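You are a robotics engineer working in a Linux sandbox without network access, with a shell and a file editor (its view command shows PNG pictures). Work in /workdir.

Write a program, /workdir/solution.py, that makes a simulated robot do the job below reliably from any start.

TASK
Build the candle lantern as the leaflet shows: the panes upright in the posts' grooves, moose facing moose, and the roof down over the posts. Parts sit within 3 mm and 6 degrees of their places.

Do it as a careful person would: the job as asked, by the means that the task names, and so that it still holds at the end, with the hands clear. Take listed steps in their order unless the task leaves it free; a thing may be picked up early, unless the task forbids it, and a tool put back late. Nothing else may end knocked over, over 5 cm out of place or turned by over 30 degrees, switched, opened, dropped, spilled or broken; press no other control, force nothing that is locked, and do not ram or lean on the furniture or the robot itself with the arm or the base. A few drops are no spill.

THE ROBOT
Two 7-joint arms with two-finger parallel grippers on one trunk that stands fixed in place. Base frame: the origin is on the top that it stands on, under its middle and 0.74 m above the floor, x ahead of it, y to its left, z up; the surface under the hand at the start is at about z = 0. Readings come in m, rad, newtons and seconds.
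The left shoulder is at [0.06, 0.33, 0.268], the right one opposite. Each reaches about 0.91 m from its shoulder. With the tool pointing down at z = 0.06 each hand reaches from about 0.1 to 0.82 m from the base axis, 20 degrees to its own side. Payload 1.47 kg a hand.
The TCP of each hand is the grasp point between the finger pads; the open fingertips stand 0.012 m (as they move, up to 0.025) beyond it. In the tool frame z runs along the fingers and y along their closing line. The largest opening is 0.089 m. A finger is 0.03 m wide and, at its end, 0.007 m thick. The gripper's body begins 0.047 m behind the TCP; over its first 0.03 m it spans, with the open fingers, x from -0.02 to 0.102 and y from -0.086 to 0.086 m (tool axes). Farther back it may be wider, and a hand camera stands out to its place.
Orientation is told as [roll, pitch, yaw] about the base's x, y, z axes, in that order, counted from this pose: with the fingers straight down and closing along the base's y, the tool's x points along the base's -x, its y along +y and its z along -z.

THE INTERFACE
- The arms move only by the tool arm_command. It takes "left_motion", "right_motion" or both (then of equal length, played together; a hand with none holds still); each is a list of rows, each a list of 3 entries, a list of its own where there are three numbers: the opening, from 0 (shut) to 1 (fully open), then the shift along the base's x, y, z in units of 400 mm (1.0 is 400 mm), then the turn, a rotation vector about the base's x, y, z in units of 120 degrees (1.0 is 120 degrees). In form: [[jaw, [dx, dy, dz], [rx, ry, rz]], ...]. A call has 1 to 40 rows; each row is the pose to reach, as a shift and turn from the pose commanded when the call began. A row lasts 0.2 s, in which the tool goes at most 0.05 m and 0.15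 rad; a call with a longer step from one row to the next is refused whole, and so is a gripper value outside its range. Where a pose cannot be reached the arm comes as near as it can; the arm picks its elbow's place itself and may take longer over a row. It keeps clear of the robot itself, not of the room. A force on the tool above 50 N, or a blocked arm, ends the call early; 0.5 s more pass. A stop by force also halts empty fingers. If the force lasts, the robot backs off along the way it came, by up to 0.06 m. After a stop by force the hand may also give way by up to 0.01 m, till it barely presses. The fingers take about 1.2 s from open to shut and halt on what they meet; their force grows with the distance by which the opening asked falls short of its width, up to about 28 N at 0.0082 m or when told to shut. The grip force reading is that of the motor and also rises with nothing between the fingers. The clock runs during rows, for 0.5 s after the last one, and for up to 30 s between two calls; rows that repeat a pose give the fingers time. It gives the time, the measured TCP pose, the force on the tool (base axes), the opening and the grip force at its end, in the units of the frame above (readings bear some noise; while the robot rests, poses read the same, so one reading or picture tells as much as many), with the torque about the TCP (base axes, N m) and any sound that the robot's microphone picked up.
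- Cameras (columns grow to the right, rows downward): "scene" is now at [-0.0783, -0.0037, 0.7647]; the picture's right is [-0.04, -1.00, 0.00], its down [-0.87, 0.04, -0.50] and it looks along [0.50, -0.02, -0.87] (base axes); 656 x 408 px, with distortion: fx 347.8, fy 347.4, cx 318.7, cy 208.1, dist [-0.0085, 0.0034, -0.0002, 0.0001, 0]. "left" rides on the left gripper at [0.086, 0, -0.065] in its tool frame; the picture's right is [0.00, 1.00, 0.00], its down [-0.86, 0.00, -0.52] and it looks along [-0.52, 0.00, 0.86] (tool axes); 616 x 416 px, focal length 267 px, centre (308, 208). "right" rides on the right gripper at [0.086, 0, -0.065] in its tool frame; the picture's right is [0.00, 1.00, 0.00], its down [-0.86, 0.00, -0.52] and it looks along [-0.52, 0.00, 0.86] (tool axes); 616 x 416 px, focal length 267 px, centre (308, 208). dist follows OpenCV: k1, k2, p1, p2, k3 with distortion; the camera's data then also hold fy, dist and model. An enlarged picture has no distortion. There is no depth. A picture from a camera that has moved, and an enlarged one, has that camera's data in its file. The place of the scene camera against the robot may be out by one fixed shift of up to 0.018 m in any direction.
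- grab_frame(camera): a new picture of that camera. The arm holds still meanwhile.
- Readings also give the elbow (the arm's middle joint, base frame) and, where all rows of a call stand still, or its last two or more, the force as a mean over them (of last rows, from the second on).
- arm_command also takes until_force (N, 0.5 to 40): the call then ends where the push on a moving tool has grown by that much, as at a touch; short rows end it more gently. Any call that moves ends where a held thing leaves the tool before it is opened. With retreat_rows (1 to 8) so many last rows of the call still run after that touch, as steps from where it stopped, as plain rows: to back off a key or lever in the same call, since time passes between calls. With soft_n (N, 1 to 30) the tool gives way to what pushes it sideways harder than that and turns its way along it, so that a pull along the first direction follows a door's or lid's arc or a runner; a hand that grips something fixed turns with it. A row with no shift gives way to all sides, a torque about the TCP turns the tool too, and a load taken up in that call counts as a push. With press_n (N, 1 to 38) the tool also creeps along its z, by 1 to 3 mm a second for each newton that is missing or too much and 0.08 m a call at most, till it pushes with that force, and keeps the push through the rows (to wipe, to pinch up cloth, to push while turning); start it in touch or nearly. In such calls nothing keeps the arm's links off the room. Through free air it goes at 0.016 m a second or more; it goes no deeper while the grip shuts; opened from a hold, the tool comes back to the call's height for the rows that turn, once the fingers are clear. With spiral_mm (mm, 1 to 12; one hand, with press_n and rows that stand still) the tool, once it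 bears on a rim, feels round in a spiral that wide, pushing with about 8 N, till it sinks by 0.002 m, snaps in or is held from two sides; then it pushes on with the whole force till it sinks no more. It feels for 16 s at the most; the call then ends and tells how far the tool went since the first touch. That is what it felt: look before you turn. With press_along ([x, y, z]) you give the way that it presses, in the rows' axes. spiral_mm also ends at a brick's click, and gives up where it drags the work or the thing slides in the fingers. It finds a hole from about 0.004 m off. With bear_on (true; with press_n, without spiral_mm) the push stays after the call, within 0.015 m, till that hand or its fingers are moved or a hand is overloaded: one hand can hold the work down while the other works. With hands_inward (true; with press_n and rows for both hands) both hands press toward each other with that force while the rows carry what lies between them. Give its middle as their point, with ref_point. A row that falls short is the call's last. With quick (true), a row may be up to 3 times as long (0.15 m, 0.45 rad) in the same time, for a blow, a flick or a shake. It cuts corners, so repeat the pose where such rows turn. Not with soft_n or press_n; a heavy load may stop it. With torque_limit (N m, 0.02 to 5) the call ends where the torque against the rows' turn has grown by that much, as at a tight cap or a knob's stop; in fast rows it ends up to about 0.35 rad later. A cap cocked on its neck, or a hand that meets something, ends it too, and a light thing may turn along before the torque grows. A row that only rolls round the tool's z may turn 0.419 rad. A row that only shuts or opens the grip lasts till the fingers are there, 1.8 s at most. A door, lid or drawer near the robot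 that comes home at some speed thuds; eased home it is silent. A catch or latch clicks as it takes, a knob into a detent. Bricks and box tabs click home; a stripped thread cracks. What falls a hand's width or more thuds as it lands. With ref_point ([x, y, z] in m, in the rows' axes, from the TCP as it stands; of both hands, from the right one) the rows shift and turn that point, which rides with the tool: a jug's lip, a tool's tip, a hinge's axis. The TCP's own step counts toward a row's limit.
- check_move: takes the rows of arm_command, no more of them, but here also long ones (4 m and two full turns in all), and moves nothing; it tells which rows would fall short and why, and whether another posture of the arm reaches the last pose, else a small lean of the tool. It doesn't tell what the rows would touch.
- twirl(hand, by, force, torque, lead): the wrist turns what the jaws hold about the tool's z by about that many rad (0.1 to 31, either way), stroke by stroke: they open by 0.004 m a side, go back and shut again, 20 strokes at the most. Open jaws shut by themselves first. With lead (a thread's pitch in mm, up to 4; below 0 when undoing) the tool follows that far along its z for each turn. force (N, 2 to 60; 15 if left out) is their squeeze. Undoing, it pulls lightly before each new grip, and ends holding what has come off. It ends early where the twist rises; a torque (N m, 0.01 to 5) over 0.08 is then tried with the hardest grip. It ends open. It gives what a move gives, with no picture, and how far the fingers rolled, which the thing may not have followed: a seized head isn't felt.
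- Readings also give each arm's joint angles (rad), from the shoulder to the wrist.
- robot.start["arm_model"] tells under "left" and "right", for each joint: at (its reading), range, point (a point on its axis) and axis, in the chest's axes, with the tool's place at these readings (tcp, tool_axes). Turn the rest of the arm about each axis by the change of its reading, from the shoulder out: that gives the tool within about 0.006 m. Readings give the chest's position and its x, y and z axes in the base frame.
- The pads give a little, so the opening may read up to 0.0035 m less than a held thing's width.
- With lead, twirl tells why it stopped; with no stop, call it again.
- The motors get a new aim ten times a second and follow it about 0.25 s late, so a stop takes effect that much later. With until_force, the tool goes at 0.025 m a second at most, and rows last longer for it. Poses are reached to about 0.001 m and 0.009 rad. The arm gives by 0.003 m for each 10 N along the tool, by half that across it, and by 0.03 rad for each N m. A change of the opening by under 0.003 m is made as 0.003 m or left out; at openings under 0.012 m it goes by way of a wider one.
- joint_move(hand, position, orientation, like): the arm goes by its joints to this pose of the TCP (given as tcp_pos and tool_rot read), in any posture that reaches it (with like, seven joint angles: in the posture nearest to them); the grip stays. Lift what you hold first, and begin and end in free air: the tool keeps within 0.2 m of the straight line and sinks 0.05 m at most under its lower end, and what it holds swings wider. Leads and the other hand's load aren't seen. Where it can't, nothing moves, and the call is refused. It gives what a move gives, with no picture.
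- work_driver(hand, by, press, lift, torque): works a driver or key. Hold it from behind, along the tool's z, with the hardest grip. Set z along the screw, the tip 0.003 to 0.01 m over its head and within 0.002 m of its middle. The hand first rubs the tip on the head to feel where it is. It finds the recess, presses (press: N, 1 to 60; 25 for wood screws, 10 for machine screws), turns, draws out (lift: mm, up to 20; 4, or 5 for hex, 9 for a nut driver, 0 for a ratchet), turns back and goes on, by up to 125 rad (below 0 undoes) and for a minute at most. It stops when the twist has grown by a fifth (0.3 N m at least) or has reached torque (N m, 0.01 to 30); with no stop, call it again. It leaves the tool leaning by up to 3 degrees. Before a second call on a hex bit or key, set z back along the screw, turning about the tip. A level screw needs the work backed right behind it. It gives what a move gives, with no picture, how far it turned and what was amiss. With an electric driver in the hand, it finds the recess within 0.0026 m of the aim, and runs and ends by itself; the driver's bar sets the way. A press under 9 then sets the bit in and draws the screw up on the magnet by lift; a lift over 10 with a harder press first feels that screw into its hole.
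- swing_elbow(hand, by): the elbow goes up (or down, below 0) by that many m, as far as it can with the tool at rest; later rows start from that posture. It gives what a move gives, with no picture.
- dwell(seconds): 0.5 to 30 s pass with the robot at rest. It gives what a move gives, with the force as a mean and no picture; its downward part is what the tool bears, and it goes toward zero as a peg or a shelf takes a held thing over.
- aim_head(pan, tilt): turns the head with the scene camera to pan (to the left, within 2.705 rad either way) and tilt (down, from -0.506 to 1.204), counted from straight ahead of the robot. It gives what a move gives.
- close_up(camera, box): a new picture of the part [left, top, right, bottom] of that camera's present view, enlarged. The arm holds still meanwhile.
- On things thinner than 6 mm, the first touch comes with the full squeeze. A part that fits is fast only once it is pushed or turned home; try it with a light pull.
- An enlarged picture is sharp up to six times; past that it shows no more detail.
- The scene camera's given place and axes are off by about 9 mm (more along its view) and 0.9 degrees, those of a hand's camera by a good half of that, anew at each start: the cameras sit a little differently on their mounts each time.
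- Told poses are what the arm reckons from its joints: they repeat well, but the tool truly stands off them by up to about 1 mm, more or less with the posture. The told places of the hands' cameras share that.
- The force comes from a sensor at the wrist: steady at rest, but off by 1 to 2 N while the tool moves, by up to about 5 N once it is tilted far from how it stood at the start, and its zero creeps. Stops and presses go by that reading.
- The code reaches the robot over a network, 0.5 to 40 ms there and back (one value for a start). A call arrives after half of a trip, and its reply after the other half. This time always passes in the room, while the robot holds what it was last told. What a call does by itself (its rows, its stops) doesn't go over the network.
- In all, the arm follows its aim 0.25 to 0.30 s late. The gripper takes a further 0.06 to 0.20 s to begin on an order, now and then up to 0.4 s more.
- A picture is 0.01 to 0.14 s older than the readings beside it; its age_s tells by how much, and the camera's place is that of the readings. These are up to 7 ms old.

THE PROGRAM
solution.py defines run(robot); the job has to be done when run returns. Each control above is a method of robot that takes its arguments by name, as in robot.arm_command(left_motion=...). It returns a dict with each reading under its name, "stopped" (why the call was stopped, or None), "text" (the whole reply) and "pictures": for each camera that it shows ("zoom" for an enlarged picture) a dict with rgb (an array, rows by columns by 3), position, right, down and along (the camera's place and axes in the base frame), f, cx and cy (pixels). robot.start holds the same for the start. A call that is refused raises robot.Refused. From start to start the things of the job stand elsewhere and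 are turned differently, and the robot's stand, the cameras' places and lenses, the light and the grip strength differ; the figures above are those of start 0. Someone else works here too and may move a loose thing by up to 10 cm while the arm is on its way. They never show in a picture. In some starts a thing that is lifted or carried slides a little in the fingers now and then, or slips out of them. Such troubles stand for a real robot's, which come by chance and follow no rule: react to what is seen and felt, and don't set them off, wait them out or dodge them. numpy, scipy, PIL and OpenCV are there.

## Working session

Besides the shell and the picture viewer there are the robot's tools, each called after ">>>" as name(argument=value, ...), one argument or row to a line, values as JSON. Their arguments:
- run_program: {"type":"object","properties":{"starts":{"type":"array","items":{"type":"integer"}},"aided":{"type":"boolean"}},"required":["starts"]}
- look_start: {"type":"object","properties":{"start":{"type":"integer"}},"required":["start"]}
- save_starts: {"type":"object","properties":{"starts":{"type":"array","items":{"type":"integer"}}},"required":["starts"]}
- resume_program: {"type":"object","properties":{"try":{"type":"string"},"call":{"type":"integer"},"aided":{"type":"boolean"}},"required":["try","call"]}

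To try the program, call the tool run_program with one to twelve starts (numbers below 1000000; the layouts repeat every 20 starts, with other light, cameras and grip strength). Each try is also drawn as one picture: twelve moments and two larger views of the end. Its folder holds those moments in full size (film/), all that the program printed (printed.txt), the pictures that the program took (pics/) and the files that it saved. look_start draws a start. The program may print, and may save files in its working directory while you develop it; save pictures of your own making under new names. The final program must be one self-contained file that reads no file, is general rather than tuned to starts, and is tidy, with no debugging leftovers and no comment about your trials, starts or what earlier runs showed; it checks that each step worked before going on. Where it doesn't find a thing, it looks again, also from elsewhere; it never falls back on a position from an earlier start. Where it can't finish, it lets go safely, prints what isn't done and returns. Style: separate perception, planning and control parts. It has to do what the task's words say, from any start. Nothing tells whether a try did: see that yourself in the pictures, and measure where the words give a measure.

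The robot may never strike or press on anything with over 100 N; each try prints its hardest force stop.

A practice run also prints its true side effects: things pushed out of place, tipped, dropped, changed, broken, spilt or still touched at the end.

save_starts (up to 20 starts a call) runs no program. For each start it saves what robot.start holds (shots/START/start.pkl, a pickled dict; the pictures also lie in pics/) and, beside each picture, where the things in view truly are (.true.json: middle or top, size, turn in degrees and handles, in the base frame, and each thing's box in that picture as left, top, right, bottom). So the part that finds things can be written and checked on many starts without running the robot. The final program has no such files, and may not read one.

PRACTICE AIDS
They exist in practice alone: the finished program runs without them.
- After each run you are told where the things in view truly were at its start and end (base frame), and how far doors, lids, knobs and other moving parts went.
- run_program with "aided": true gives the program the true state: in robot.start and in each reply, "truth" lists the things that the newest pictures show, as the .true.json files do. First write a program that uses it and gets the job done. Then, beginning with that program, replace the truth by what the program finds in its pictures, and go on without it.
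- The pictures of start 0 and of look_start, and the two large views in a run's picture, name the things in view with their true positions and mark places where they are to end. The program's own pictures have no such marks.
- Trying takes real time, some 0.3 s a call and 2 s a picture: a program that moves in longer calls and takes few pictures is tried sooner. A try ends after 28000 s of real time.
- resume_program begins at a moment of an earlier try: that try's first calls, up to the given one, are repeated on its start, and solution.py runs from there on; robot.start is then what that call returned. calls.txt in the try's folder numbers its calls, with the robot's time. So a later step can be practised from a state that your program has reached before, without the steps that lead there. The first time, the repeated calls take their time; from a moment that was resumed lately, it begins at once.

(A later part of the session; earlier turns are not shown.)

```bash
cd /workdir && cat dev/p3b_bench.py dev/p3a_hunt.py; cat build.sh inj.sh dev/x_inject.py
```

```text
GOOD_FIT, GOOD_MATCH = 0.55, 0.4
STANDING = 0.7    # a part that leans less than this can be taken by its top


class Bench:
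    """What is known of the things on the bench, and how pictures renew it."""

    def __init__(self):
        self.mast, self.wall = Thing(MAST, np.eye(4)), Thing(WALL, upright(BENCH_HIGH[0] - 0.16, 0))
        self.fixtures = [self.mast, self.wall, Thing(NEIGHBOUR, np.eye(4))]
        self.base = self.leaflet = self.other_hand = None
        self.racks, self.parts, self.prints = [], [], {}

    def things(self, but=()):
        known = self.fixtures + [self.base, self.leaflet, self.other_hand] + self.racks + self.parts
        return [thing for thing in known if thing is not None and thing not in but and not thing.lost]

    def lose(self, part):
        """Notes that a part is no longer where it was."""
        part.put(part.pose)
        part.lost, part.shape = True, PLAIN_POST if part.shape is POST else part.shape

    def standing_in(self, holder):
        return [part for part in self.parts if part.holder is holder and not (part.lost or part.fallen)]

    def loose_parts(self):
        return [part for part in self.parts if part.holder is not self.base]

    def posts_beside(self, seat):
        return [part for part in self.standing_in(self.base) if part.shape is POST and distance(part.place, seat) < 0.055]

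    def free_seats(self, shape):
        """Where such a part can go now.  A pane needs its two posts, and faces its like."""
        seated = self.standing_in(self.base)
        seats = [seat for seat in SEATS[shape] if all(distance(seat, part.place) > 0.01 for part in seated)]
        if shape not in PANES:
            return seats
        return [seat for seat in seats if len(self.posts_beside(seat)) == 2 and all(
            (distance(seat, pane.place) > 0.08) == (pane.shape is shape) for pane in seated if pane.shape in PANES)]

    def blockers(self, view, thing, but=()):
        """The bodies that may hide parts of the thing."""
        near = [other for other in self.things(but=[thing, *but, *self.fixtures])
                if distance(other.pose, thing.pose) < 0.35]
        return view.fingers + [solid for other in near for solid in other.solids()]

    def whole(self, thing):
        """The shape of a thing with all that stands in it."""
        members = [(part.shape, part.place) for part in self.standing_in(thing)]
        if not members:
            return thing.shape
        return joined(thing.shape.name, [(thing.shape, np.eye(4))] + members, thing.shape.period)

    def pick_out(self, view, shape, low, high, yaws=None):
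        """The best place of the shape that is on the bench, not in the leaflet's pictures."""
        fits = []
        for score, place in spot(view, shape, low, high, yaws):
            printed = self.leaflet and self.leaflet.solids()[0].gap(place[:3, 3] + 0.01 * UP) < 0
            if score > 0.4 and not printed:
                fit = EdgeFit(view, shape, place, on_bench(0.008, 0.12 if shape.period else 0),
                              view.fingers).best()
                fits.append((score + fit.support / 2, fit))
        return max(fits, key=lambda pair: pair[0])[1] if fits else None

    def discover(self, view):
        """Finds everything in a picture of the whole bench.  Returns the names of what it lacks."""
        post_rack, pane_rack = Thing(POST_RACK, np.eye(4)), Thing(PANE_RACK, np.eye(4))
        candle, roof = Thing(CANDLE, np.eye(4)), Thing(ROOF, np.eye(4))
        panes = [Thing(SLOTTED_PANE, slot, pane_rack) for slot in PANE_SLOTS]
        self.base, self.leaflet, self.racks = Thing(BASE, np.eye(4)), None, [post_rack, pane_rack]
        self.parts = [candle, roof] + [Thing(PLAIN_POST, hole, post_rack) for hole in POST_HOLES] + panes
        fit = self.pick_out(view, LEAFLET, (0.35, -0.3), (0.7, 0.3), np.arange(-0.5, 0.51, 0.025))
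        if fit:
            self.leaflet, self.wall.place = Thing(LEAFLET, fit.pose), upright(fit.pose[0, 3], 0)
        lacking = []
        for thing in (self.base, post_rack, pane_rack, candle, roof):
            fit = self.pick_out(view, self.whole(thing), BENCH_LOW, BENCH_HIGH)
            if fit is None or fit.support < 0.45:
                lacking.append(thing.shape.name)
            else:
                thing.place = fit.pose
        for part in self.parts:
            part.home = Thing(part.shape, part.place, part.holder)
        self.prints = {pane: mooseness(view, pane.pose) for pane in panes}
        self.name_panes()
        return lacking

    def name_panes(self):
        """The two reddest panes are the moose."""
        for pane, shape in zip(sorted(self.prints, key=self.prints.get), (PINE, PINE, MOOSE, MOOSE)):
            pane.shape = shape

    def follow(self, view, thing, reach=0.13, least=GOOD_FIT):
        """Finds an upright thing again that may have been moved.  Returns whether it did."""
        low, high = (np.clip(thing.pose[:2, 3] + shift, BENCH_LOW - 0.05, BENCH_HIGH + 0.05) for shift in (-reach, reach))
        yaws = yaw_of(thing.pose) + np.arange(-0.8, 0.81, 0.08) if thing.shape.period else None
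        fit = self.pick_out(view, self.whole(thing), low, high, yaws)
        if fit is None or fit.support < least:
            return False
        thing.place = fit.pose
        return True

    @staticmethod
    def shift_of(thing, before):
        """How far the thing's farthest point is from where it was."""
        return np.linalg.norm(thing.points() - apply(before, thing.shape.skeleton), axis=1).max()

    def measure(self, view, thing, spread, frame=None, least=GOOD_FIT):
        """Renews the thing's pose from a close view.  Returns whether the thing was there."""
        fit = EdgeFit(view, thing.shape, thing.pose, spread, self.blockers(view, thing), frame).best()
        if fit.support < least:
            return False
        thing.put(fit.pose, thing.holder)
        return True

    def measure_lantern(self, view, slack):
        """Renews the base's pose from the edges of the base and of the posts in it."""
        posts = [part for part in self.standing_in(self.base) if part.shape is POST]
        shape = joined("lantern", [(BASE, np.eye(4))] + [(POST, post.place) for post in posts])
        blockers = self.blockers(view, self.base, but=posts)
        fit = EdgeFit(view, shape, self.base.pose, on_bench(slack, 0.05), blockers).best()
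        if fit.support >= GOOD_FIT:
            self.base.place = fit.pose
        return fit.support >= GOOD_FIT

    def measure_part(self, view, part):
        """Measures a part that is to be taken.  Returns whether it was there."""
        shape, blockers = PLAIN_POST if part.shape is POST else part.shape, self.blockers(view, part)
        if part.fallen:
            fit = fallen_part(view, shape, part.pose, blockers)
        elif shape in PANES:
            guess = straightened(part.pose)
            fit = EdgeFit(view, SLOTTED_PANE, guess, (0.006, 0.006, 0, 0.045, 0, 0.02), blockers,
                          guess @ pose((0, 0, 0.009))).best()
            if not edge_strength(view, shape.telltale, shape, fit.pose, blockers) > GOOD_FIT:
                return False
        else:
            spread = on_bench(0.007, 0.05) if shape is PLAIN_POST else on_bench(0.012, 0.08 if shape.period else 0)
            fit = EdgeFit(view, shape, part.pose, spread, blockers).best()
        if fit.support < GOOD_FIT:
            return False
        if shape is PLAIN_POST and lean_of(fit.pose) < STANDING:
            fit.pose, clearness = groove_turn(view, fit.pose, blockers)
            if clearness < 0.2:
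                return False
            part.shape = POST
        part.put(fit.pose, part.holder)
        if shape in PANES and not part.fallen:
            self.prints[part] += 4 * mooseness(view, part.pose)
            self.name_panes()
        return True

    def hunt(self, views, part):
        """The score and the pose of the best match for a lost part in these views."""
        return Hunt(views, part.shape, self.things(but=[self.mast])).best()


class Hunt:
    """Finds a fallen part in any pose: the pose in which its skin covers most of its tones and its
    sketch lies best on edges, in all the views together.  What known things account for counts
    neither for nor against a pose."""

    TONES, EDGES, HEIGHT = 0.3, 2.0, 0.7    # the weights in a pose's score

    def __init__(self, views, shape, things):
        self.views, self.shape, self.random = views, shape, np.random.default_rng(0)
        tones, middles, areas = zip(*shape.skin)
        kinds = list(dict.fromkeys(tones))
        self.layers = np.array([kinds.index(kind) for kind in tones])
        self.patches = np.array(middles) - shape.middle
        self.areas = np.array(areas) / (np.linalg.norm(areas, axis=1).sum() / 4)
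        runs = [np.linspace(a, b, round(np.linalg.norm(b - a) / 0.014) + 1) for a, b in shape.sketch]
        self.strokes = np.concatenate([path(run) for run in runs]) - shape.middle
        self.length = np.linalg.norm(self.strokes[:, 1] - self.strokes[:, 0], axis=1).sum()
        self.ranges = [view.camera.eye[2] / -view.camera.pose[2, 2] for view in views]
        self.tone_maps, self.unexplained = [], []
        for view, far in zip(views, self.ranges):
            scale = view.camera.f / far
            hidden = view.covered_by([thing for thing in things if thing.shape.middle[2] > RACK_TOP], 0.002 * scale)
            self.tone_maps.append(np.array([self.evidence(view, kind, things, hidden, scale) for kind in kinds]))
            for thing in things:
                lines = view.camera.pixels(apply(thing.pose, thing.shape.edges)).astype(np.int32)
                cv2.polylines(hidden, lines, False, 1, int(0.003 * scale) + 1)
            self.unexplained.append(1 - hidden)

    @staticmethod
    def evidence(view, tones, things, hidden, scale):
        """From 1 where a pixel shows the first of these tones to -1 where it shows none of them."""
        layers = []
        for tone, most in zip(tones, (1.0, 0.5)):
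            alike = [thing for thing in things if thing.shape.middle[2] > RACK_TOP and (
                tone in ("ink", "walnut") or not thing.shape.skin or tone in thing.shape.skin[0][0])]
            layers.append(np.clip(2 * view.colours[tone] - 1, hidden - 1, most * (1 - view.covered_by(alike, 0.002 * scale))))
        return cv2.GaussianBlur(np.max(layers, axis=0), (0, 0), 0.0025 * scale)

    @lru_cache(maxsize=3)
    def edge_maps(self, reach):
        out = []
        for view, far, unexplained in zip(self.views, self.ranges, self.unexplained):
            pixels = max(1, round(reach * view.camera.f / far))
            disc = cv2.getStructuringElement(cv2.MORPH_ELLIPSE, (2 * pixels + 1,) * 2)
            spread = [cv2.GaussianBlur(cv2.dilate(m * unexplained, disc), (0, 0), 0.5 + pixels / 2) for m in view.edge_maps]
            out.append((np.array(spread) - 0.3) * unexplained)
        return out

    @staticmethod
    def lookup(maps, layers, view, pixels):
        at = np.clip(pixels + 0.5, 0, view.camera.size - 1).astype(int)
        return maps[layers, at[..., 1], at[..., 0]] * view.camera.shows(pixels)

    def scores(self, turns, middles, reach):
        turns = turns.as_matrix().transpose(0, 2, 1)
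        patches, areas = self.patches @ turns + middles[:, None], self.areas @ turns
        starts, ends = (self.strokes[:, k] @ turns + middles[:, None] for k in (0, 1))
        total = 0
        for view, far, tones, edges in zip(self.views, self.ranges, self.tone_maps, self.edge_maps(reach)):
            rays = view.camera.eye - patches
            shown = np.maximum((areas * rays).sum(axis=-1), 0) / np.linalg.norm(rays, axis=-1) ** 3 * far ** 2
            total += self.TONES * (shown * self.lookup(tones, self.layers, view, view.camera.pixels(patches))).sum(axis=1)
            apart = ramp(shown.sum(axis=1, keepdims=True), -0.2, 0.6)    # seen edge-on, the strokes run together
            first, last = view.camera.pixels(starts), view.camera.pixels(ends)
            runs = (last - first) @ (1, 1j)
            facing = np.rint((np.angle(runs) + QUARTER) / np.pi * DIRECTIONS).astype(int) % DIRECTIONS
            shown = apart * np.abs(runs) * far / view.camera.f / self.length
            total += self.EDGES * (shown * self.lookup(edges, facing, view, (first + last) / 2)).sum(axis=1)
        return total / min(len(self.views), 3) - self.HEIGHT * middles[:, 2]

    def grounded(self, turns, middles):
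        """The middles, lifted where the part would sink into the bench."""
        depth = -(turns.as_matrix()[:, 2] @ self.strokes[:, 0].T).min(axis=1)
        return np.c_[middles[:, :2], np.maximum(middles[:, 2], depth)]

    def seeds(self, count):
        """Points over the bench that show the part's tone."""
        points = self.random.uniform(np.r_[BENCH_LOW - 0.05, 0], np.r_[BENCH_HIGH + 0.1, 0.07], (300000, 3))
        weights = sum(np.maximum(self.lookup(maps, 0, view, view.camera.pixels(points)), 0)
                      for view, maps in zip(self.views, self.tone_maps)) ** 3 + 1e-9
        return self.random.choice(points, count, p=weights / weights.sum())

    def best(self, count=20000, climbers=80, tries=24):
        """The score and the pose of the best of many that climb from random poses, most of them lying."""
        yaws, flips = self.random.uniform(0, 2 * np.pi, count), self.random.integers(0, 2, count)
        tilts = self.random.normal(0, 1, (count, 2)) * self.random.choice([0.05, 0.25, 1.0], (count, 1))
        turns = Rotation.from_euler("ZXZ", np.c_[yaws, tilts[:, 0] + QUARTER, tilts[:, 1] + np.pi * flips])
        middles = self.grounded(turns, self.seeds(count) + self.random.normal(0, 0.012, (count, 3)))
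        scores = np.concatenate([self.scores(turns[k:k + 2000], middles[k:k + 2000], 0.004) for k in range(0, count, 2000)])
        for step in np.geomspace(0.012, 0.0005, 36):
            kept = np.argsort(-scores)[:climbers if step > 0.003 else climbers // 4]
            parents = np.repeat(kept, tries)
            changes = self.random.normal(0, step, (len(parents), 6)) * (self.random.random((len(parents), 6)) < 0.5)
            changes[::tries] = 0
            flips = np.zeros((len(parents), 3))
            flips[1::tries, 0], flips[2::tries, 1], flips[3::tries, 1] = np.pi, QUARTER, -QUARTER
            turns = turns[parents] * Rotation.from_rotvec(flips) * Rotation.from_rotvec(changes[:, 3:] / (0.05, 0.05, 0.02))
            middles = self.grounded(turns, middles[parents] + turns.apply(changes[:, :3]))
            scores = self.scores(turns, middles, 0.004 if step > 0.005 else 0.002 if step > 0.0015 else 0.001)
            winners = np.arange(len(kept)) * tries + scores.reshape(-1, tries).argmax(axis=1)
            turns, middles, scores = turns[winners], middles[winners], scores[winners]
        k = scores.argmax()
        return float(scores[k]), pose(middles[k], turns[k].as_rotvec()) @ pose(-self.shape.middle)
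#!/bin/bash
cd /workdir/dev
cat p1_geom.py p2_shapes.py p3_percept.py p3a_hunt.py p3b_bench.py p4_plan.py p5_control.py p6_job.py > ../solution.py
[ "$1" = final ] || cat p9_debug.py >> ../solution.py
python3 -c "import ast;ast.parse(open('/workdir/solution.py').read())"
#!/bin/bash
cd /workdir; ./build.sh; echo "_SEED = $1; _WHICH = lambda rng: $2" >> solution.py; cat dev/x_inject.py >> solution.py

# ---- injected drops (dev only)
_fetch = Job.fetch; _COUNT = [0]; _DROPS = []
def _truth_near(job, part, tag):
    r = job.robot.r.grab_frame(camera='scene')
    ts = [t for t in r.get('truth', []) if part.shape.name.split()[-1] == t['name'].split()[-1]]
    if ts:
        t = min(ts, key=lambda t: np.linalg.norm(part.middle - t['centre']))
        _log('TRUTH', tag, t['name'], np.array(t['centre']) * 1e3, 'tilt', t['tilt'], 'yaw', t['yaw'], '| err', (part.middle - t['centre']) * 1e3, 'lean %.0f' % np.degrees(lean_of(part.pose)))
def _fetch2(job, parts):
    if not _DROPS:
        st = job.robot.start
        rng = np.random.default_rng(int(abs(st['pictures']['scene']['position'][0]) * 1e7) + int(st['pictures']['scene']['rgb'].sum()) % 9999 + _SEED)
        _DROPS.append(rng); _DROPS.append(_WHICH(rng))
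    arm = _fetch(job, parts); rng = _DROPS[0]
    n = len(job.bench.standing_in(job.bench.base))
    if arm and n in _DROPS[1]:
        _DROPS[1].remove(n); part = arm.load; a = rng.uniform(0, 7)
        hang = arm.aim[2, 3] - part.pose[2, 3]
        arm.go(shifted(at_height(arm.aim, hang + rng.uniform(.12, .18)), rng.uniform(.003, .007) * np.array([np.cos(a), np.sin(a), 0])))
        arm.load = None; job.bench.lose(part); arm.set_opening(0.06)
        raise Setback('INJECTED drop of ' + part.shape.name)
    return arm
Job.fetch = _fetch2
_search = Job.search
def _search2(job, part):
    _search(job, part)
    if not part.lost: _truth_near(job, part, 'search')
    print('  search:', part.shape.name, 'lost' if part.lost else 'fallen' if part.fallen else 'standing', (part.middle * 1e3).round(), 'lean %.0f' % np.degrees(lean_of(part.pose)))
Job.search = _search2
_pbs = Job.pick_by_side
def _pbs2(job, arm, plan):
    _truth_near(job, plan.part, 'side'); return _pbs(arm, plan)
Job.pick_by_side = _pbs2
_hunt = Bench.hunt
def _hunt2(b, views, part):
    s, T = _hunt(b, views, part); _log('hunt', len(views), 's%.2f' % s, apply(T, part.shape.middle) * 1e3, 'lean %.0f' % np.degrees(lean_of(T)))
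    _pickle.dump(dict(views=[dict(rgb=v.rgb.astype(np.uint8), cam=(v.camera.pose, v.camera.f, v.camera.centre, v.camera.size), hand=v.hand, opening=v.opening) for v in views], known=[(t.shape.name, t.pose) for t in b.things()], name=part.shape.name, pose=T, score=s), open('hunt%03d.pkl' % _CALLS[0], 'wb'))
    return s, T
Bench.hunt = _hunt2
```

```bash
cd /workdir && cat dev/p1_geom.py dev/p2_shapes.py
```

```text
"""Builds the candle lantern: candle, four posts, two moose panes, two pine panes, roof.

The file has five parts: geometry, the shapes of the parts, perception, planning, control, and
last the job itself.  Lengths are in metres, angles in radians, poses are 4 x 4 matrices.
"""
import itertools
from dataclasses import dataclass, field
from functools import cached_property, lru_cache

import cv2
import numpy as np
from scipy import ndimage
from scipy.optimize import least_squares
from scipy.spatial import ConvexHull, KDTree
from scipy.spatial.transform import Rotation

# ======================================================================================
# Geometry
# ======================================================================================

MM = 0.001
QUARTER = np.pi / 2
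UP = np.array([0.0, 0.0, 1.0])


def pose(position=(0, 0, 0), turn=(0, 0, 0)):
    """The pose with this position and this rotation vector."""
    T = np.eye(4)
    T[:3, :3] = Rotation.from_rotvec(turn).as_matrix()
    T[:3, 3] = position
    return T


def upright(x, y, z=0.0, yaw=0.0):
    return pose((x, y, z), (0, 0, yaw))


def inverse(T):
    out = np.eye(4)
    out[:3, :3] = T[:3, :3].T
    out[:3, 3] = -T[:3, :3].T @ T[:3, 3]
    return out


def apply(T, points):
    return np.asarray(points, float) @ T[:3, :3].T + T[:3, 3]


def shifted(T, shift):
    """The pose moved along the base's axes."""
    return pose(shift) @ T


def yaw_of(T):
    return np.arctan2(T[1, 0], T[0, 0])


def lean_of(T):
    return np.arccos(np.clip(T[2, 2], -1, 1))


def turn_between(A, B):
    """The rotation vector, in the base's axes, that takes A's axes to B's."""
    return Rotation.from_matrix(B[:3, :3] @ A[:3, :3].T).as_rotvec()


def distance(A, B):
    return np.linalg.norm(A[:3, 3] - B[:3, 3])


def blend(A, B, share):
    """The pose this share of the way from A to B."""
    T = pose(turn=share * turn_between(A, B)) @ A
    T[:3, 3] = A[:3, 3] + share * (B[:3, 3] - A[:3, 3])
    return T


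def at_height(T, z):
    return shifted(T, (0, 0, z - T[2, 3]))


def straightened(T):
    """The pose of a part that leans in its block, once it is set upright there."""
    return upright(*apply(T, (0, 0, 0.009))[:2], T[2, 3], yaw_of(T))


def wrap(angle, period=2 * np.pi):
    return (angle + period / 2) % period - period / 2


def unit(v):
    v = np.asarray(v, float)
    return v / np.maximum(np.linalg.norm(v, axis=-1, keepdims=True), 1e-12)


def outward(most):
    """The whole numbers 0, -1, 1, -2, 2 and so on."""
    return np.array(sorted(range(-most, most + 1), key=abs))


def quarter_turns():
    return [upright(0, 0, 0, k * QUARTER) for k in range(4)]


class Solid:
    """A convex body: the points p with normals @ p <= offsets."""

    def __init__(self, normals, offsets):
        self.normals, self.offsets = np.asarray(normals, float), np.asarray(offsets, float)

    @classmethod
    def box(cls, low, high):
        return cls(np.vstack([np.eye(3), -np.eye(3)]), np.r_[high, -np.asarray(low)])

    @classmethod
    def hull(cls, points):
        planes = np.unique(np.round(ConvexHull(points).equations, 7), axis=0)
        return cls(planes[:, :3], -planes[:, 3])

    def at(self, T):
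        normals = self.normals @ T[:3, :3].T
        return Solid(normals, self.offsets + normals @ T[:3, 3])

    def gap(self, points):
        """A lower bound of each point's distance from the body; below 0 inside."""
        return (points @ self.normals.T - self.offsets).max(axis=-1)

    def hides(self, eye, points, grown):
        """Which of the points lie behind the body, seen from the eye."""
        start = self.normals @ eye - self.offsets - grown
        rate = (points - eye) @ self.normals.T
        rate = np.where(np.abs(rate) < 1e-12, 1e-12, rate)
        crossing = -start / rate
        enter = np.where(rate < 0, crossing, 0).max(axis=1)
        leave = np.where(rate > 0, crossing, 1).min(axis=1)
        return enter < leave


# ======================================================================================
# The shapes of the parts.  Each has its origin in the middle of its foot, with z up.
# ======================================================================================

BASE_HALF, BASE_TOP = 0.064, 0.022
POST_SPACING = 0.046
POST_HALF, POST_LENGTH, TENON = 0.010, 0.129, 0.014
POST_TOP = BASE_TOP - TENON + POST_LENGTH
GROOVE_FLOOR = 0.005
PANE_HALF, PANE_THICKNESS, PANE_HEIGHT = 0.0405, 0.003, 0.112
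CANDLE_RADIUS, CANDLE_HEIGHT = 0.018, 0.060
CUP_TOP = 0.034
ROOF_HALF, ROOF_SKIRT, ROOF_RECESS = 0.0614, 0.0145, 0.012
RACK_TOP = 0.024


def square(half, z, depth=None, centre=(0, 0)):
    depth = half if depth is None else depth
    corners = [(half, depth), (-half, depth), (-half, -depth), (half, -depth)]
    return np.array([(centre[0] + x, centre[1] + y, z) for x, y in corners])


def circle(radius, z, count=24):
    angles = np.arange(count) * 2 * np.pi / count
    return np.stack([radius * np.cos(angles), radius * np.sin(angles), np.full(count, z)], axis=1)


def patch(half, z, depth=None, count=5):
    """Points spread over a level rectangle."""
    steps = np.linspace(-1, 1, count)
    return np.array([(half * i, (depth or half) * j, z) for i in steps for j in steps])


def fence(half, z, depth=None):
    """Points round a level rectangle."""
    corners = square(half, z, depth)
    return np.vstack([corners + s * (np.roll(corners, 1, 0) - corners) for s in (0, .25, .5, .75)])


def between(starts, ends):
    return np.stack([starts, ends], axis=1).astype(float)


def path(points):
    return between(points[:-1], points[1:])


def loop(points):
    return between(points, np.roll(points, -1, axis=0))


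def mantle(tones, ring, low, high, step=0.011):
    """Patches on the sides of a prism: the tones it may show, its middle, and its area as an outward vector."""
    def middles(length):
        count = max(1, round(length / step))
        return (np.arange(count) + 0.5) / count

    patches = []
    for corner, side in zip(ring, np.roll(ring, -1, axis=0) - ring):
        shares = list(itertools.product(middles(np.linalg.norm(side)), middles(high - low)))
        area = np.cross(side, UP) * (high - low) / len(shares)
        patches += [(tones, corner + along * side + (low + up * (high - low)) * UP, area) for along, up in shares]
    return patches


@dataclass(eq=False)
class Shape:
    """What a thing looks like and what room it takes."""
    name: str
    edges: np.ndarray                             # straight edges: (count, 2 ends, 3)
    solids: list
    columns: list = field(default_factory=list)   # rounded shafts: (ring at the foot, height of the top)
    colours: list = field(default_factory=list)   # (colour, weight, points that show it)
    period: float = 2 * np.pi                     # the turn about z after which it looks the same
    skin: list = field(default_factory=list)      # coloured patches, to find it by when it has fallen
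    sketch: np.ndarray = None                     # its main lines, to the same end
    telltale: np.ndarray = None                   # edges that nothing else is mistaken for

    def outline(self, eye):
        """The edges, with the two sides of each shaft as seen from the eye."""
        lines = [self.edges]
        for ring, top in self.columns:
            rays = (ring - eye) @ (1, 1j, 0)
            angles = np.angle(rays / rays.mean())
            sides = ring[[angles.argmin(), angles.argmax()]]
            lines.append(between(sides, sides * (1, 1, 0) + top * UP))
        return np.concatenate(lines)

    @cached_property
    def skeleton(self):
        """Points along all the edges."""
        spacing = 0.008
        lines = np.concatenate([self.outline(eye) for eye in square(1.0, 0)[:2]])
        runs = [np.linspace(a, b, int(np.linalg.norm(b - a) / spacing) + 2) for a, b in lines]
        points = np.vstack(runs)
        return points[np.unique(np.round(points / spacing * 2), axis=0, return_index=True)[1]]

    @cached_property
    def radius(self):
        return np.linalg.norm(self.edges, axis=-1).max()

    @cached_property
    def middle(self):
        return self.edges[..., 2].max() / 2 * UP


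def joined(name, members, period=2 * np.pi):
    """One shape made of several upright ones, each with its pose."""
    return Shape(name,
                 np.concatenate([apply(T, shape.edges) for shape, T in members]),
                 [solid.at(T) for shape, T in members for solid in shape.solids],
                 columns=[(apply(T, ring), top + T[2, 3]) for shape, T in members for ring, top in shape.columns],
                 colours=[(colour, weight, apply(T, points)) for shape, T in members
                          for colour, weight, points in shape.colours],
                 period=period)


def slab(half, depth, top, chamfer=0.0014):
    """The edges and the body of a board with a chamfered top."""
    face = square(half - chamfer, top, depth - chamfer)
    rim, foot = square(half, top - chamfer, depth), square(half, 0, depth)
    return [loop(face), loop(rim), between(rim, foot)], Solid.hull(np.vstack([face, rim, foot]))


def base_shape():
    edges, board = slab(BASE_HALF, BASE_HALF, BASE_TOP)
    sockets = square(POST_SPACING, BASE_TOP)
    edges += [loop(square(0.0062, BASE_TOP, centre=socket)) for socket in sockets]
    edges += [loop(circle(0.0222, CUP_TOP)), loop(circle(0.0222, BASE_TOP))]
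    cup = Solid.hull(np.vstack([circle(0.0222, CUP_TOP), circle(0.0222, 0.01)]))
    colours = [("pale", 1.0, np.vstack([fence(0.057, BASE_TOP), fence(0.032, BASE_TOP)])),
               ("pale", -0.8, fence(0.083, BASE_TOP / 2)),
               ("dark", 0.5, sockets), ("orange", 0.4, circle(0.021, CUP_TOP, 8))]
    return Shape("base", np.concatenate(edges), [board, cup], colours=colours, period=QUARTER)


def candle_shape():
    face, rim = circle(0.016, CANDLE_HEIGHT), circle(CANDLE_RADIUS, CANDLE_HEIGHT - 0.002)
    foot = circle(CANDLE_RADIUS, 0.002)
    colours = [("yellow", 1.0, patch(0.009, CANDLE_HEIGHT, count=3)),
               ("yellow", 0.4, patch(0.006, CANDLE_HEIGHT / 2, count=3)),
               ("yellow", -0.8, circle(0.045, CANDLE_HEIGHT / 2, 12))]
    skin = mantle(("wax",), circle(CANDLE_RADIUS, 0, 12), 0, CANDLE_HEIGHT)
    for z, outward in ((0, -UP), (CANDLE_HEIGHT, UP)):
        skin += [(("wax",), point, outward * np.pi * CANDLE_RADIUS ** 2 / 8) for point in circle(0.012, z, 8)]
    wick = between(circle(0.0007, CANDLE_HEIGHT + 0.001, 4), circle(0.0007, CANDLE_HEIGHT + 0.006, 4))
    return Shape("candle", np.concatenate([loop(face), loop(rim), loop(foot)]),
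                 [Solid.hull(np.vstack([face, rim, foot]))],
                 [(circle(CANDLE_RADIUS, 0.002, 90), CANDLE_HEIGHT - 0.002)], colours, 0, skin,
                 np.concatenate([loop(circle(0.017, z, 10)) for z in (0.001, CANDLE_HEIGHT - 0.001)]), wick)


def groove_edges():
    """The edges of a groove in a post's +x face: its flared mouth and its two long rims."""
    mouth = [(0.009, 0.0035), (GROOVE_FLOOR, 0.0035), (GROOVE_FLOOR, -0.0035), (0.009, -0.0035)]
    rims = [[(POST_HALF, y, POST_LENGTH - 0.005), (POST_HALF, y, TENON + 0.002)]
            for y in (0.0021, -0.0021)]
    return np.concatenate([path(np.array([(x, y, POST_LENGTH) for x, y in mouth])), rims])


def post_shape(grooved):
    """A post with its grooves in the +x and +y faces, or one whose grooves are not yet known."""
    def ring(z):
        return np.vstack([apply(T, [(POST_HALF, -0.009, z), (POST_HALF, 0.009, z)])
                          for T in quarter_turns()])

    top, rim, shoulder = square(0.009, POST_LENGTH), ring(POST_LENGTH - MM), ring(TENON)
    neck, waist, tip = square(0.0059, TENON), square(0.0059, 0.003), square(0.0035, 0)
    edges = [between(neck, waist), loop(waist), loop(tip)]
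    for k, T in enumerate(quarter_turns()):
        has_groove = grooved and k < 2
        gap = 0.0035 if has_groove else 0
        for x, z, inner in ((0.009, POST_LENGTH, gap), (POST_HALF, POST_LENGTH - MM, gap), (POST_HALF, TENON, 0.006)):
            edges.append(apply(T, [[(x, sign * inner, z), (x, sign * 0.009, z)] for sign in (1, -1)]))
        if has_groove:
            edges.append(apply(T, groove_edges()))
    solids = [Solid.hull(np.vstack([top, rim, shoulder])), Solid.hull(np.vstack([neck, waist, tip]))]
    spine = np.array([(0, 0, z) for z in (0.035, 0.06, 0.09, 0.12)])
    skin = mantle(("walnut",), square(POST_HALF, 0), TENON, POST_LENGTH) + mantle(("walnut",), square(0.0059, 0), 0, TENON)
    ends = square(POST_HALF, TENON), square(POST_HALF, POST_LENGTH)
    sketch = np.concatenate([between(*ends), loop(ends[0]), loop(ends[1]), edges[0]])
    return Shape("post", np.concatenate(edges), solids, [(shoulder, POST_LENGTH - MM)], [("brown", 0.35, spine)],
                 2 * np.pi if grooved else QUARTER, skin, sketch, np.concatenate([edges[0], loop(shoulder)]))


def pane_shape(name, colour, tone=None, sunk=0.0):
    """A pane with its width along x, or what shows of one that is sunk into a slot."""
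    top, foot = (square(PANE_HALF, z, PANE_THICKNESS / 2) for z in (PANE_HEIGHT, sunk))
    sky = np.array([(x, 0, z) for x in (-0.034, -0.017, 0.017, 0.034) for z in (0.084, 0.104)])
    faces = np.array([(PANE_HALF, 0, 0), (-PANE_HALF, 0, 0)])
    bands = (((tone,), 0.088, PANE_HEIGHT), ((tone, "ink"), 0.014, 0.088), (("ink",), 0, 0.014))
    return Shape(name, np.concatenate([loop(top), loop(foot), between(top, foot)]),
                 [Solid.hull(np.vstack([top, foot]))], colours=[(colour, 0.35, sky)], period=np.pi,
                 skin=[patch for tones, low, high in bands for patch in mantle(tones, faces, low, high)],
                 sketch=np.concatenate([loop(np.vstack([faces, faces[::-1] + PANE_HEIGHT * UP])), [faces + 0.0145 * UP]]),
                 telltale=np.concatenate([loop(top), between(top, top * (1, 1, 0.22))]))


def pane_end_shape():
    """The long edges of a pane's -x end, which faces the camera when the pane is in the fingers."""
    sides = [[(-PANE_HALF, y, 0.012), (-PANE_HALF, y, PANE_HEIGHT - 0.012)] for y in (-0.0015, 0.0015)]
    return Shape("pane end", np.array(sides), [])


def roof_shape():
    foot, eaves, ridge = square(ROOF_HALF, 0), square(ROOF_HALF, ROOF_SKIRT), square(0.020, 0.0386)
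    cap = circle(0.0187, 0.064)
    edges = [loop(foot), loop(eaves), between(foot, eaves), between(eaves, ridge), loop(cap)]
    chimney = np.vstack([circle(0.016, 0.03), cap, [(0, 0, 0.070)]])
    colours = [("copper", 1.0, np.vstack([fence(0.052, 0.02), fence(0.03, 0.033)])),
               ("copper", -0.8, fence(0.080, 0.01))]
    return Shape("roof", np.concatenate(edges),
                 [Solid.hull(np.vstack([foot, eaves, ridge])), Solid.hull(chimney)],
                 colours=colours, period=QUARTER)


def rack_shape(name, half, depth, around, period):
    edges, board = slab(half, depth, RACK_TOP)
    colours = [("pale", 0.5, fence(half - 0.007, RACK_TOP, depth - 0.007)),
               ("pale", -0.4, fence(half + 0.018, RACK_TOP / 2, depth + 0.018))] + around
    return Shape(name, np.concatenate(edges), [board], colours=colours, period=period)


def block_shape(name, low, high):
    corners = np.array(list(itertools.product(*zip(low, high))))
    sides = [between(corners[::2], corners[1::2]), loop(corners[[1, 3, 7, 5]])]
    return Shape(name, np.concatenate(sides), [Solid.box(low, high)])


def leaflet_shape():
    """The leaflet on its stand, with its origin in the middle of its front foot, facing -x."""
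    face = np.array([(0, 0.21, 0), (0, -0.21, 0), (0.132, -0.21, 0.265), (0.132, 0.21, 0.265)])
    back = np.array([(0.2, 0.21, 0), (0.2, -0.21, 0)])
    across = np.linspace(-0.2, 0.2, 11)
    paper = [(0.004, y, 0.008) for y in across]
    paper += [(z / 2, y, z) for z in (0.03, 0.06) for y in (-0.203, 0.203)]
    beside = [(-0.010, y, 0) for y in across]
    beside += [(z / 2, y, z) for z in (0.008, 0.03, 0.06) for y in (-0.222, 0.222)]
    return Shape("leaflet", loop(face), [Solid.hull(np.vstack([face, back]))],
                 colours=[("white", 1.0, np.array(paper)), ("white", -1.0, np.array(beside))])


BASE, CANDLE, ROOF, LEAFLET = base_shape(), candle_shape(), roof_shape(), leaflet_shape()
POST, PLAIN_POST = post_shape(grooved=True), post_shape(grooved=False)
MOOSE, PINE = pane_shape("moose pane", "orange", "amber"), pane_shape("pine pane", "green", "leaf")
PANES = (MOOSE, PINE)
SLOTTED_PANE, PANE_END = pane_shape("pane", "print", sunk=0.0187), pane_end_shape()
POST_RACK = rack_shape("post block", 0.052, 0.052, [("brown", -0.8, fence(0.085, 0.06))], QUARTER)
PANE_RACK = rack_shape("pane block", 0.100, 0.046, [("print", -0.8, fence(0.115, 0.09, 0.09))], np.pi)
MAST = block_shape("mast", (-0.06, -0.03, 0), (0.03, 0.03, 0.7))
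PATCH = block_shape("patch of the bench", (-0.07, -0.07, 0), (0.07, 0.07, 0.06))
NEIGHBOUR = block_shape("next bench place", (0.1, 0.46, 0), (0.7, 0.8, 0.15))
WALL = block_shape("wall", (0.175, -0.7, 0), (0.3, 0.7, 0.7))    # counted from the leaflet's front foot

# Where the parts stand in their blocks at first.
POST_HOLES = [upright(x, y, RACK_TOP - TENON) for x, y, _ in square(0.030, 0)]
PANE_SLOTS = [upright(x, y, 0.006) for x, y, _ in square(0.050, 0, 0.028)]

# Where they are to end, on the base.  Each post turns its grooves toward its two neighbours.
POST_SEATS = [T @ upright(-POST_SPACING, -POST_SPACING, BASE_TOP - TENON) for T in quarter_turns()]
PANE_SEATS = [T @ upright(0, -POST_SPACING, BASE_TOP) for T in quarter_turns()]
SEATS = {CANDLE: [upright(0, 0, BASE_TOP)], POST: POST_SEATS, PLAIN_POST: POST_SEATS, MOOSE: PANE_SEATS, PINE: PANE_SEATS,
         ROOF: [upright(0, 0, POST_TOP - ROOF_RECESS)]}
LEAFLET_STEPS = ((CANDLE,), (POST, PLAIN_POST), (MOOSE,), (PINE,), (ROOF,))

# The hand's frame has its origin at the TCP.  With the fingers pointing down, its z is up, its y
# is their closing line, and the camera sits on the -x side.
FULL_OPENING, TIP_HALF = 0.0888, 0.011
CAMERA_MOUNT = pose((-0.0864, 0, 0.065), (0, -np.radians(31.13), 0)) @ pose(turn=unit((1, 1, 0)) * np.pi)


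def finger_reach(opening):
    """How far the fingertips stand beyond the TCP."""
    return 0.025 - 0.013 * (opening / FULL_OPENING) ** 3


def hand_bodies(opening):
    """The corners of the two fingers, their linkage, the wrist and the camera."""
    bodies = []
    for side in (1, -1):
        tip = square(TIP_HALF, -finger_reach(opening), 0.004, (0, side * (opening / 2 + 0.004)))
        pad = square(0.016, 0.0, 0.007, (0, side * (opening / 2 + 0.007)))
        root = square(0.020, 0.047, 0.016, (0, side * (opening / 2 + 0.016)))
        bodies.append(np.vstack([tip, pad, root]))
    for half, depth, centre, heights in ((0.020, 0.062 + 0.27 * opening, (0, 0), (0.044, 0.10)),
                                         (0.050, 0.062, (0, 0), (0.072, 0.25)),
                                         (0.054, 0.040, (-0.054, 0), (0.047, 0.15))):
        bodies.append(np.vstack([square(half, z, depth, centre) for z in heights]))
    return bodies


@lru_cache(maxsize=None)
def hand_solids(opening):
    return [Solid.hull(body) for body in hand_bodies(opening)]


def hand_shape(opening):
    """A hand as an obstacle for the other one."""
    rings = [np.reshape(body, (-1, 4, 3)) for body in hand_bodies(opening)]
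    edges = [loop(ring) for body in rings for ring in body] + [between(body[0], body[-1]) for body in rings]
    return Shape("other hand", np.concatenate(edges), hand_solids(opening))


HAND = Shape("hand", np.zeros((0, 2, 3)), [])


class Thing:
    """A thing on the bench.  Its place counts from what it stands in, or else from the robot."""

    def __init__(self, shape, place, holder=None):
        self.shape, self.place, self.holder = shape, place, holder
        self.home = None       # a part as it last stood
        self.lost = False      # it is not where it was last seen
        self.fallen = False    # it may lie or lean any way

    @property
    def pose(self):
        return self.place if self.holder is None else self.holder.pose @ self.place

    @property
    def held(self):
        return self.holder is not None and self.holder.shape is HAND

    @property
    def middle(self):
        return apply(self.pose, self.shape.middle)

    def put(self, T, holder=None):
        self.place, self.holder = T if holder is None else inverse(holder.pose) @ T, holder

    def solids(self):
        return [solid.at(self.pose) for solid in self.shape.solids]

    def points(self):
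        return apply(self.pose, self.shape.skeleton)
```

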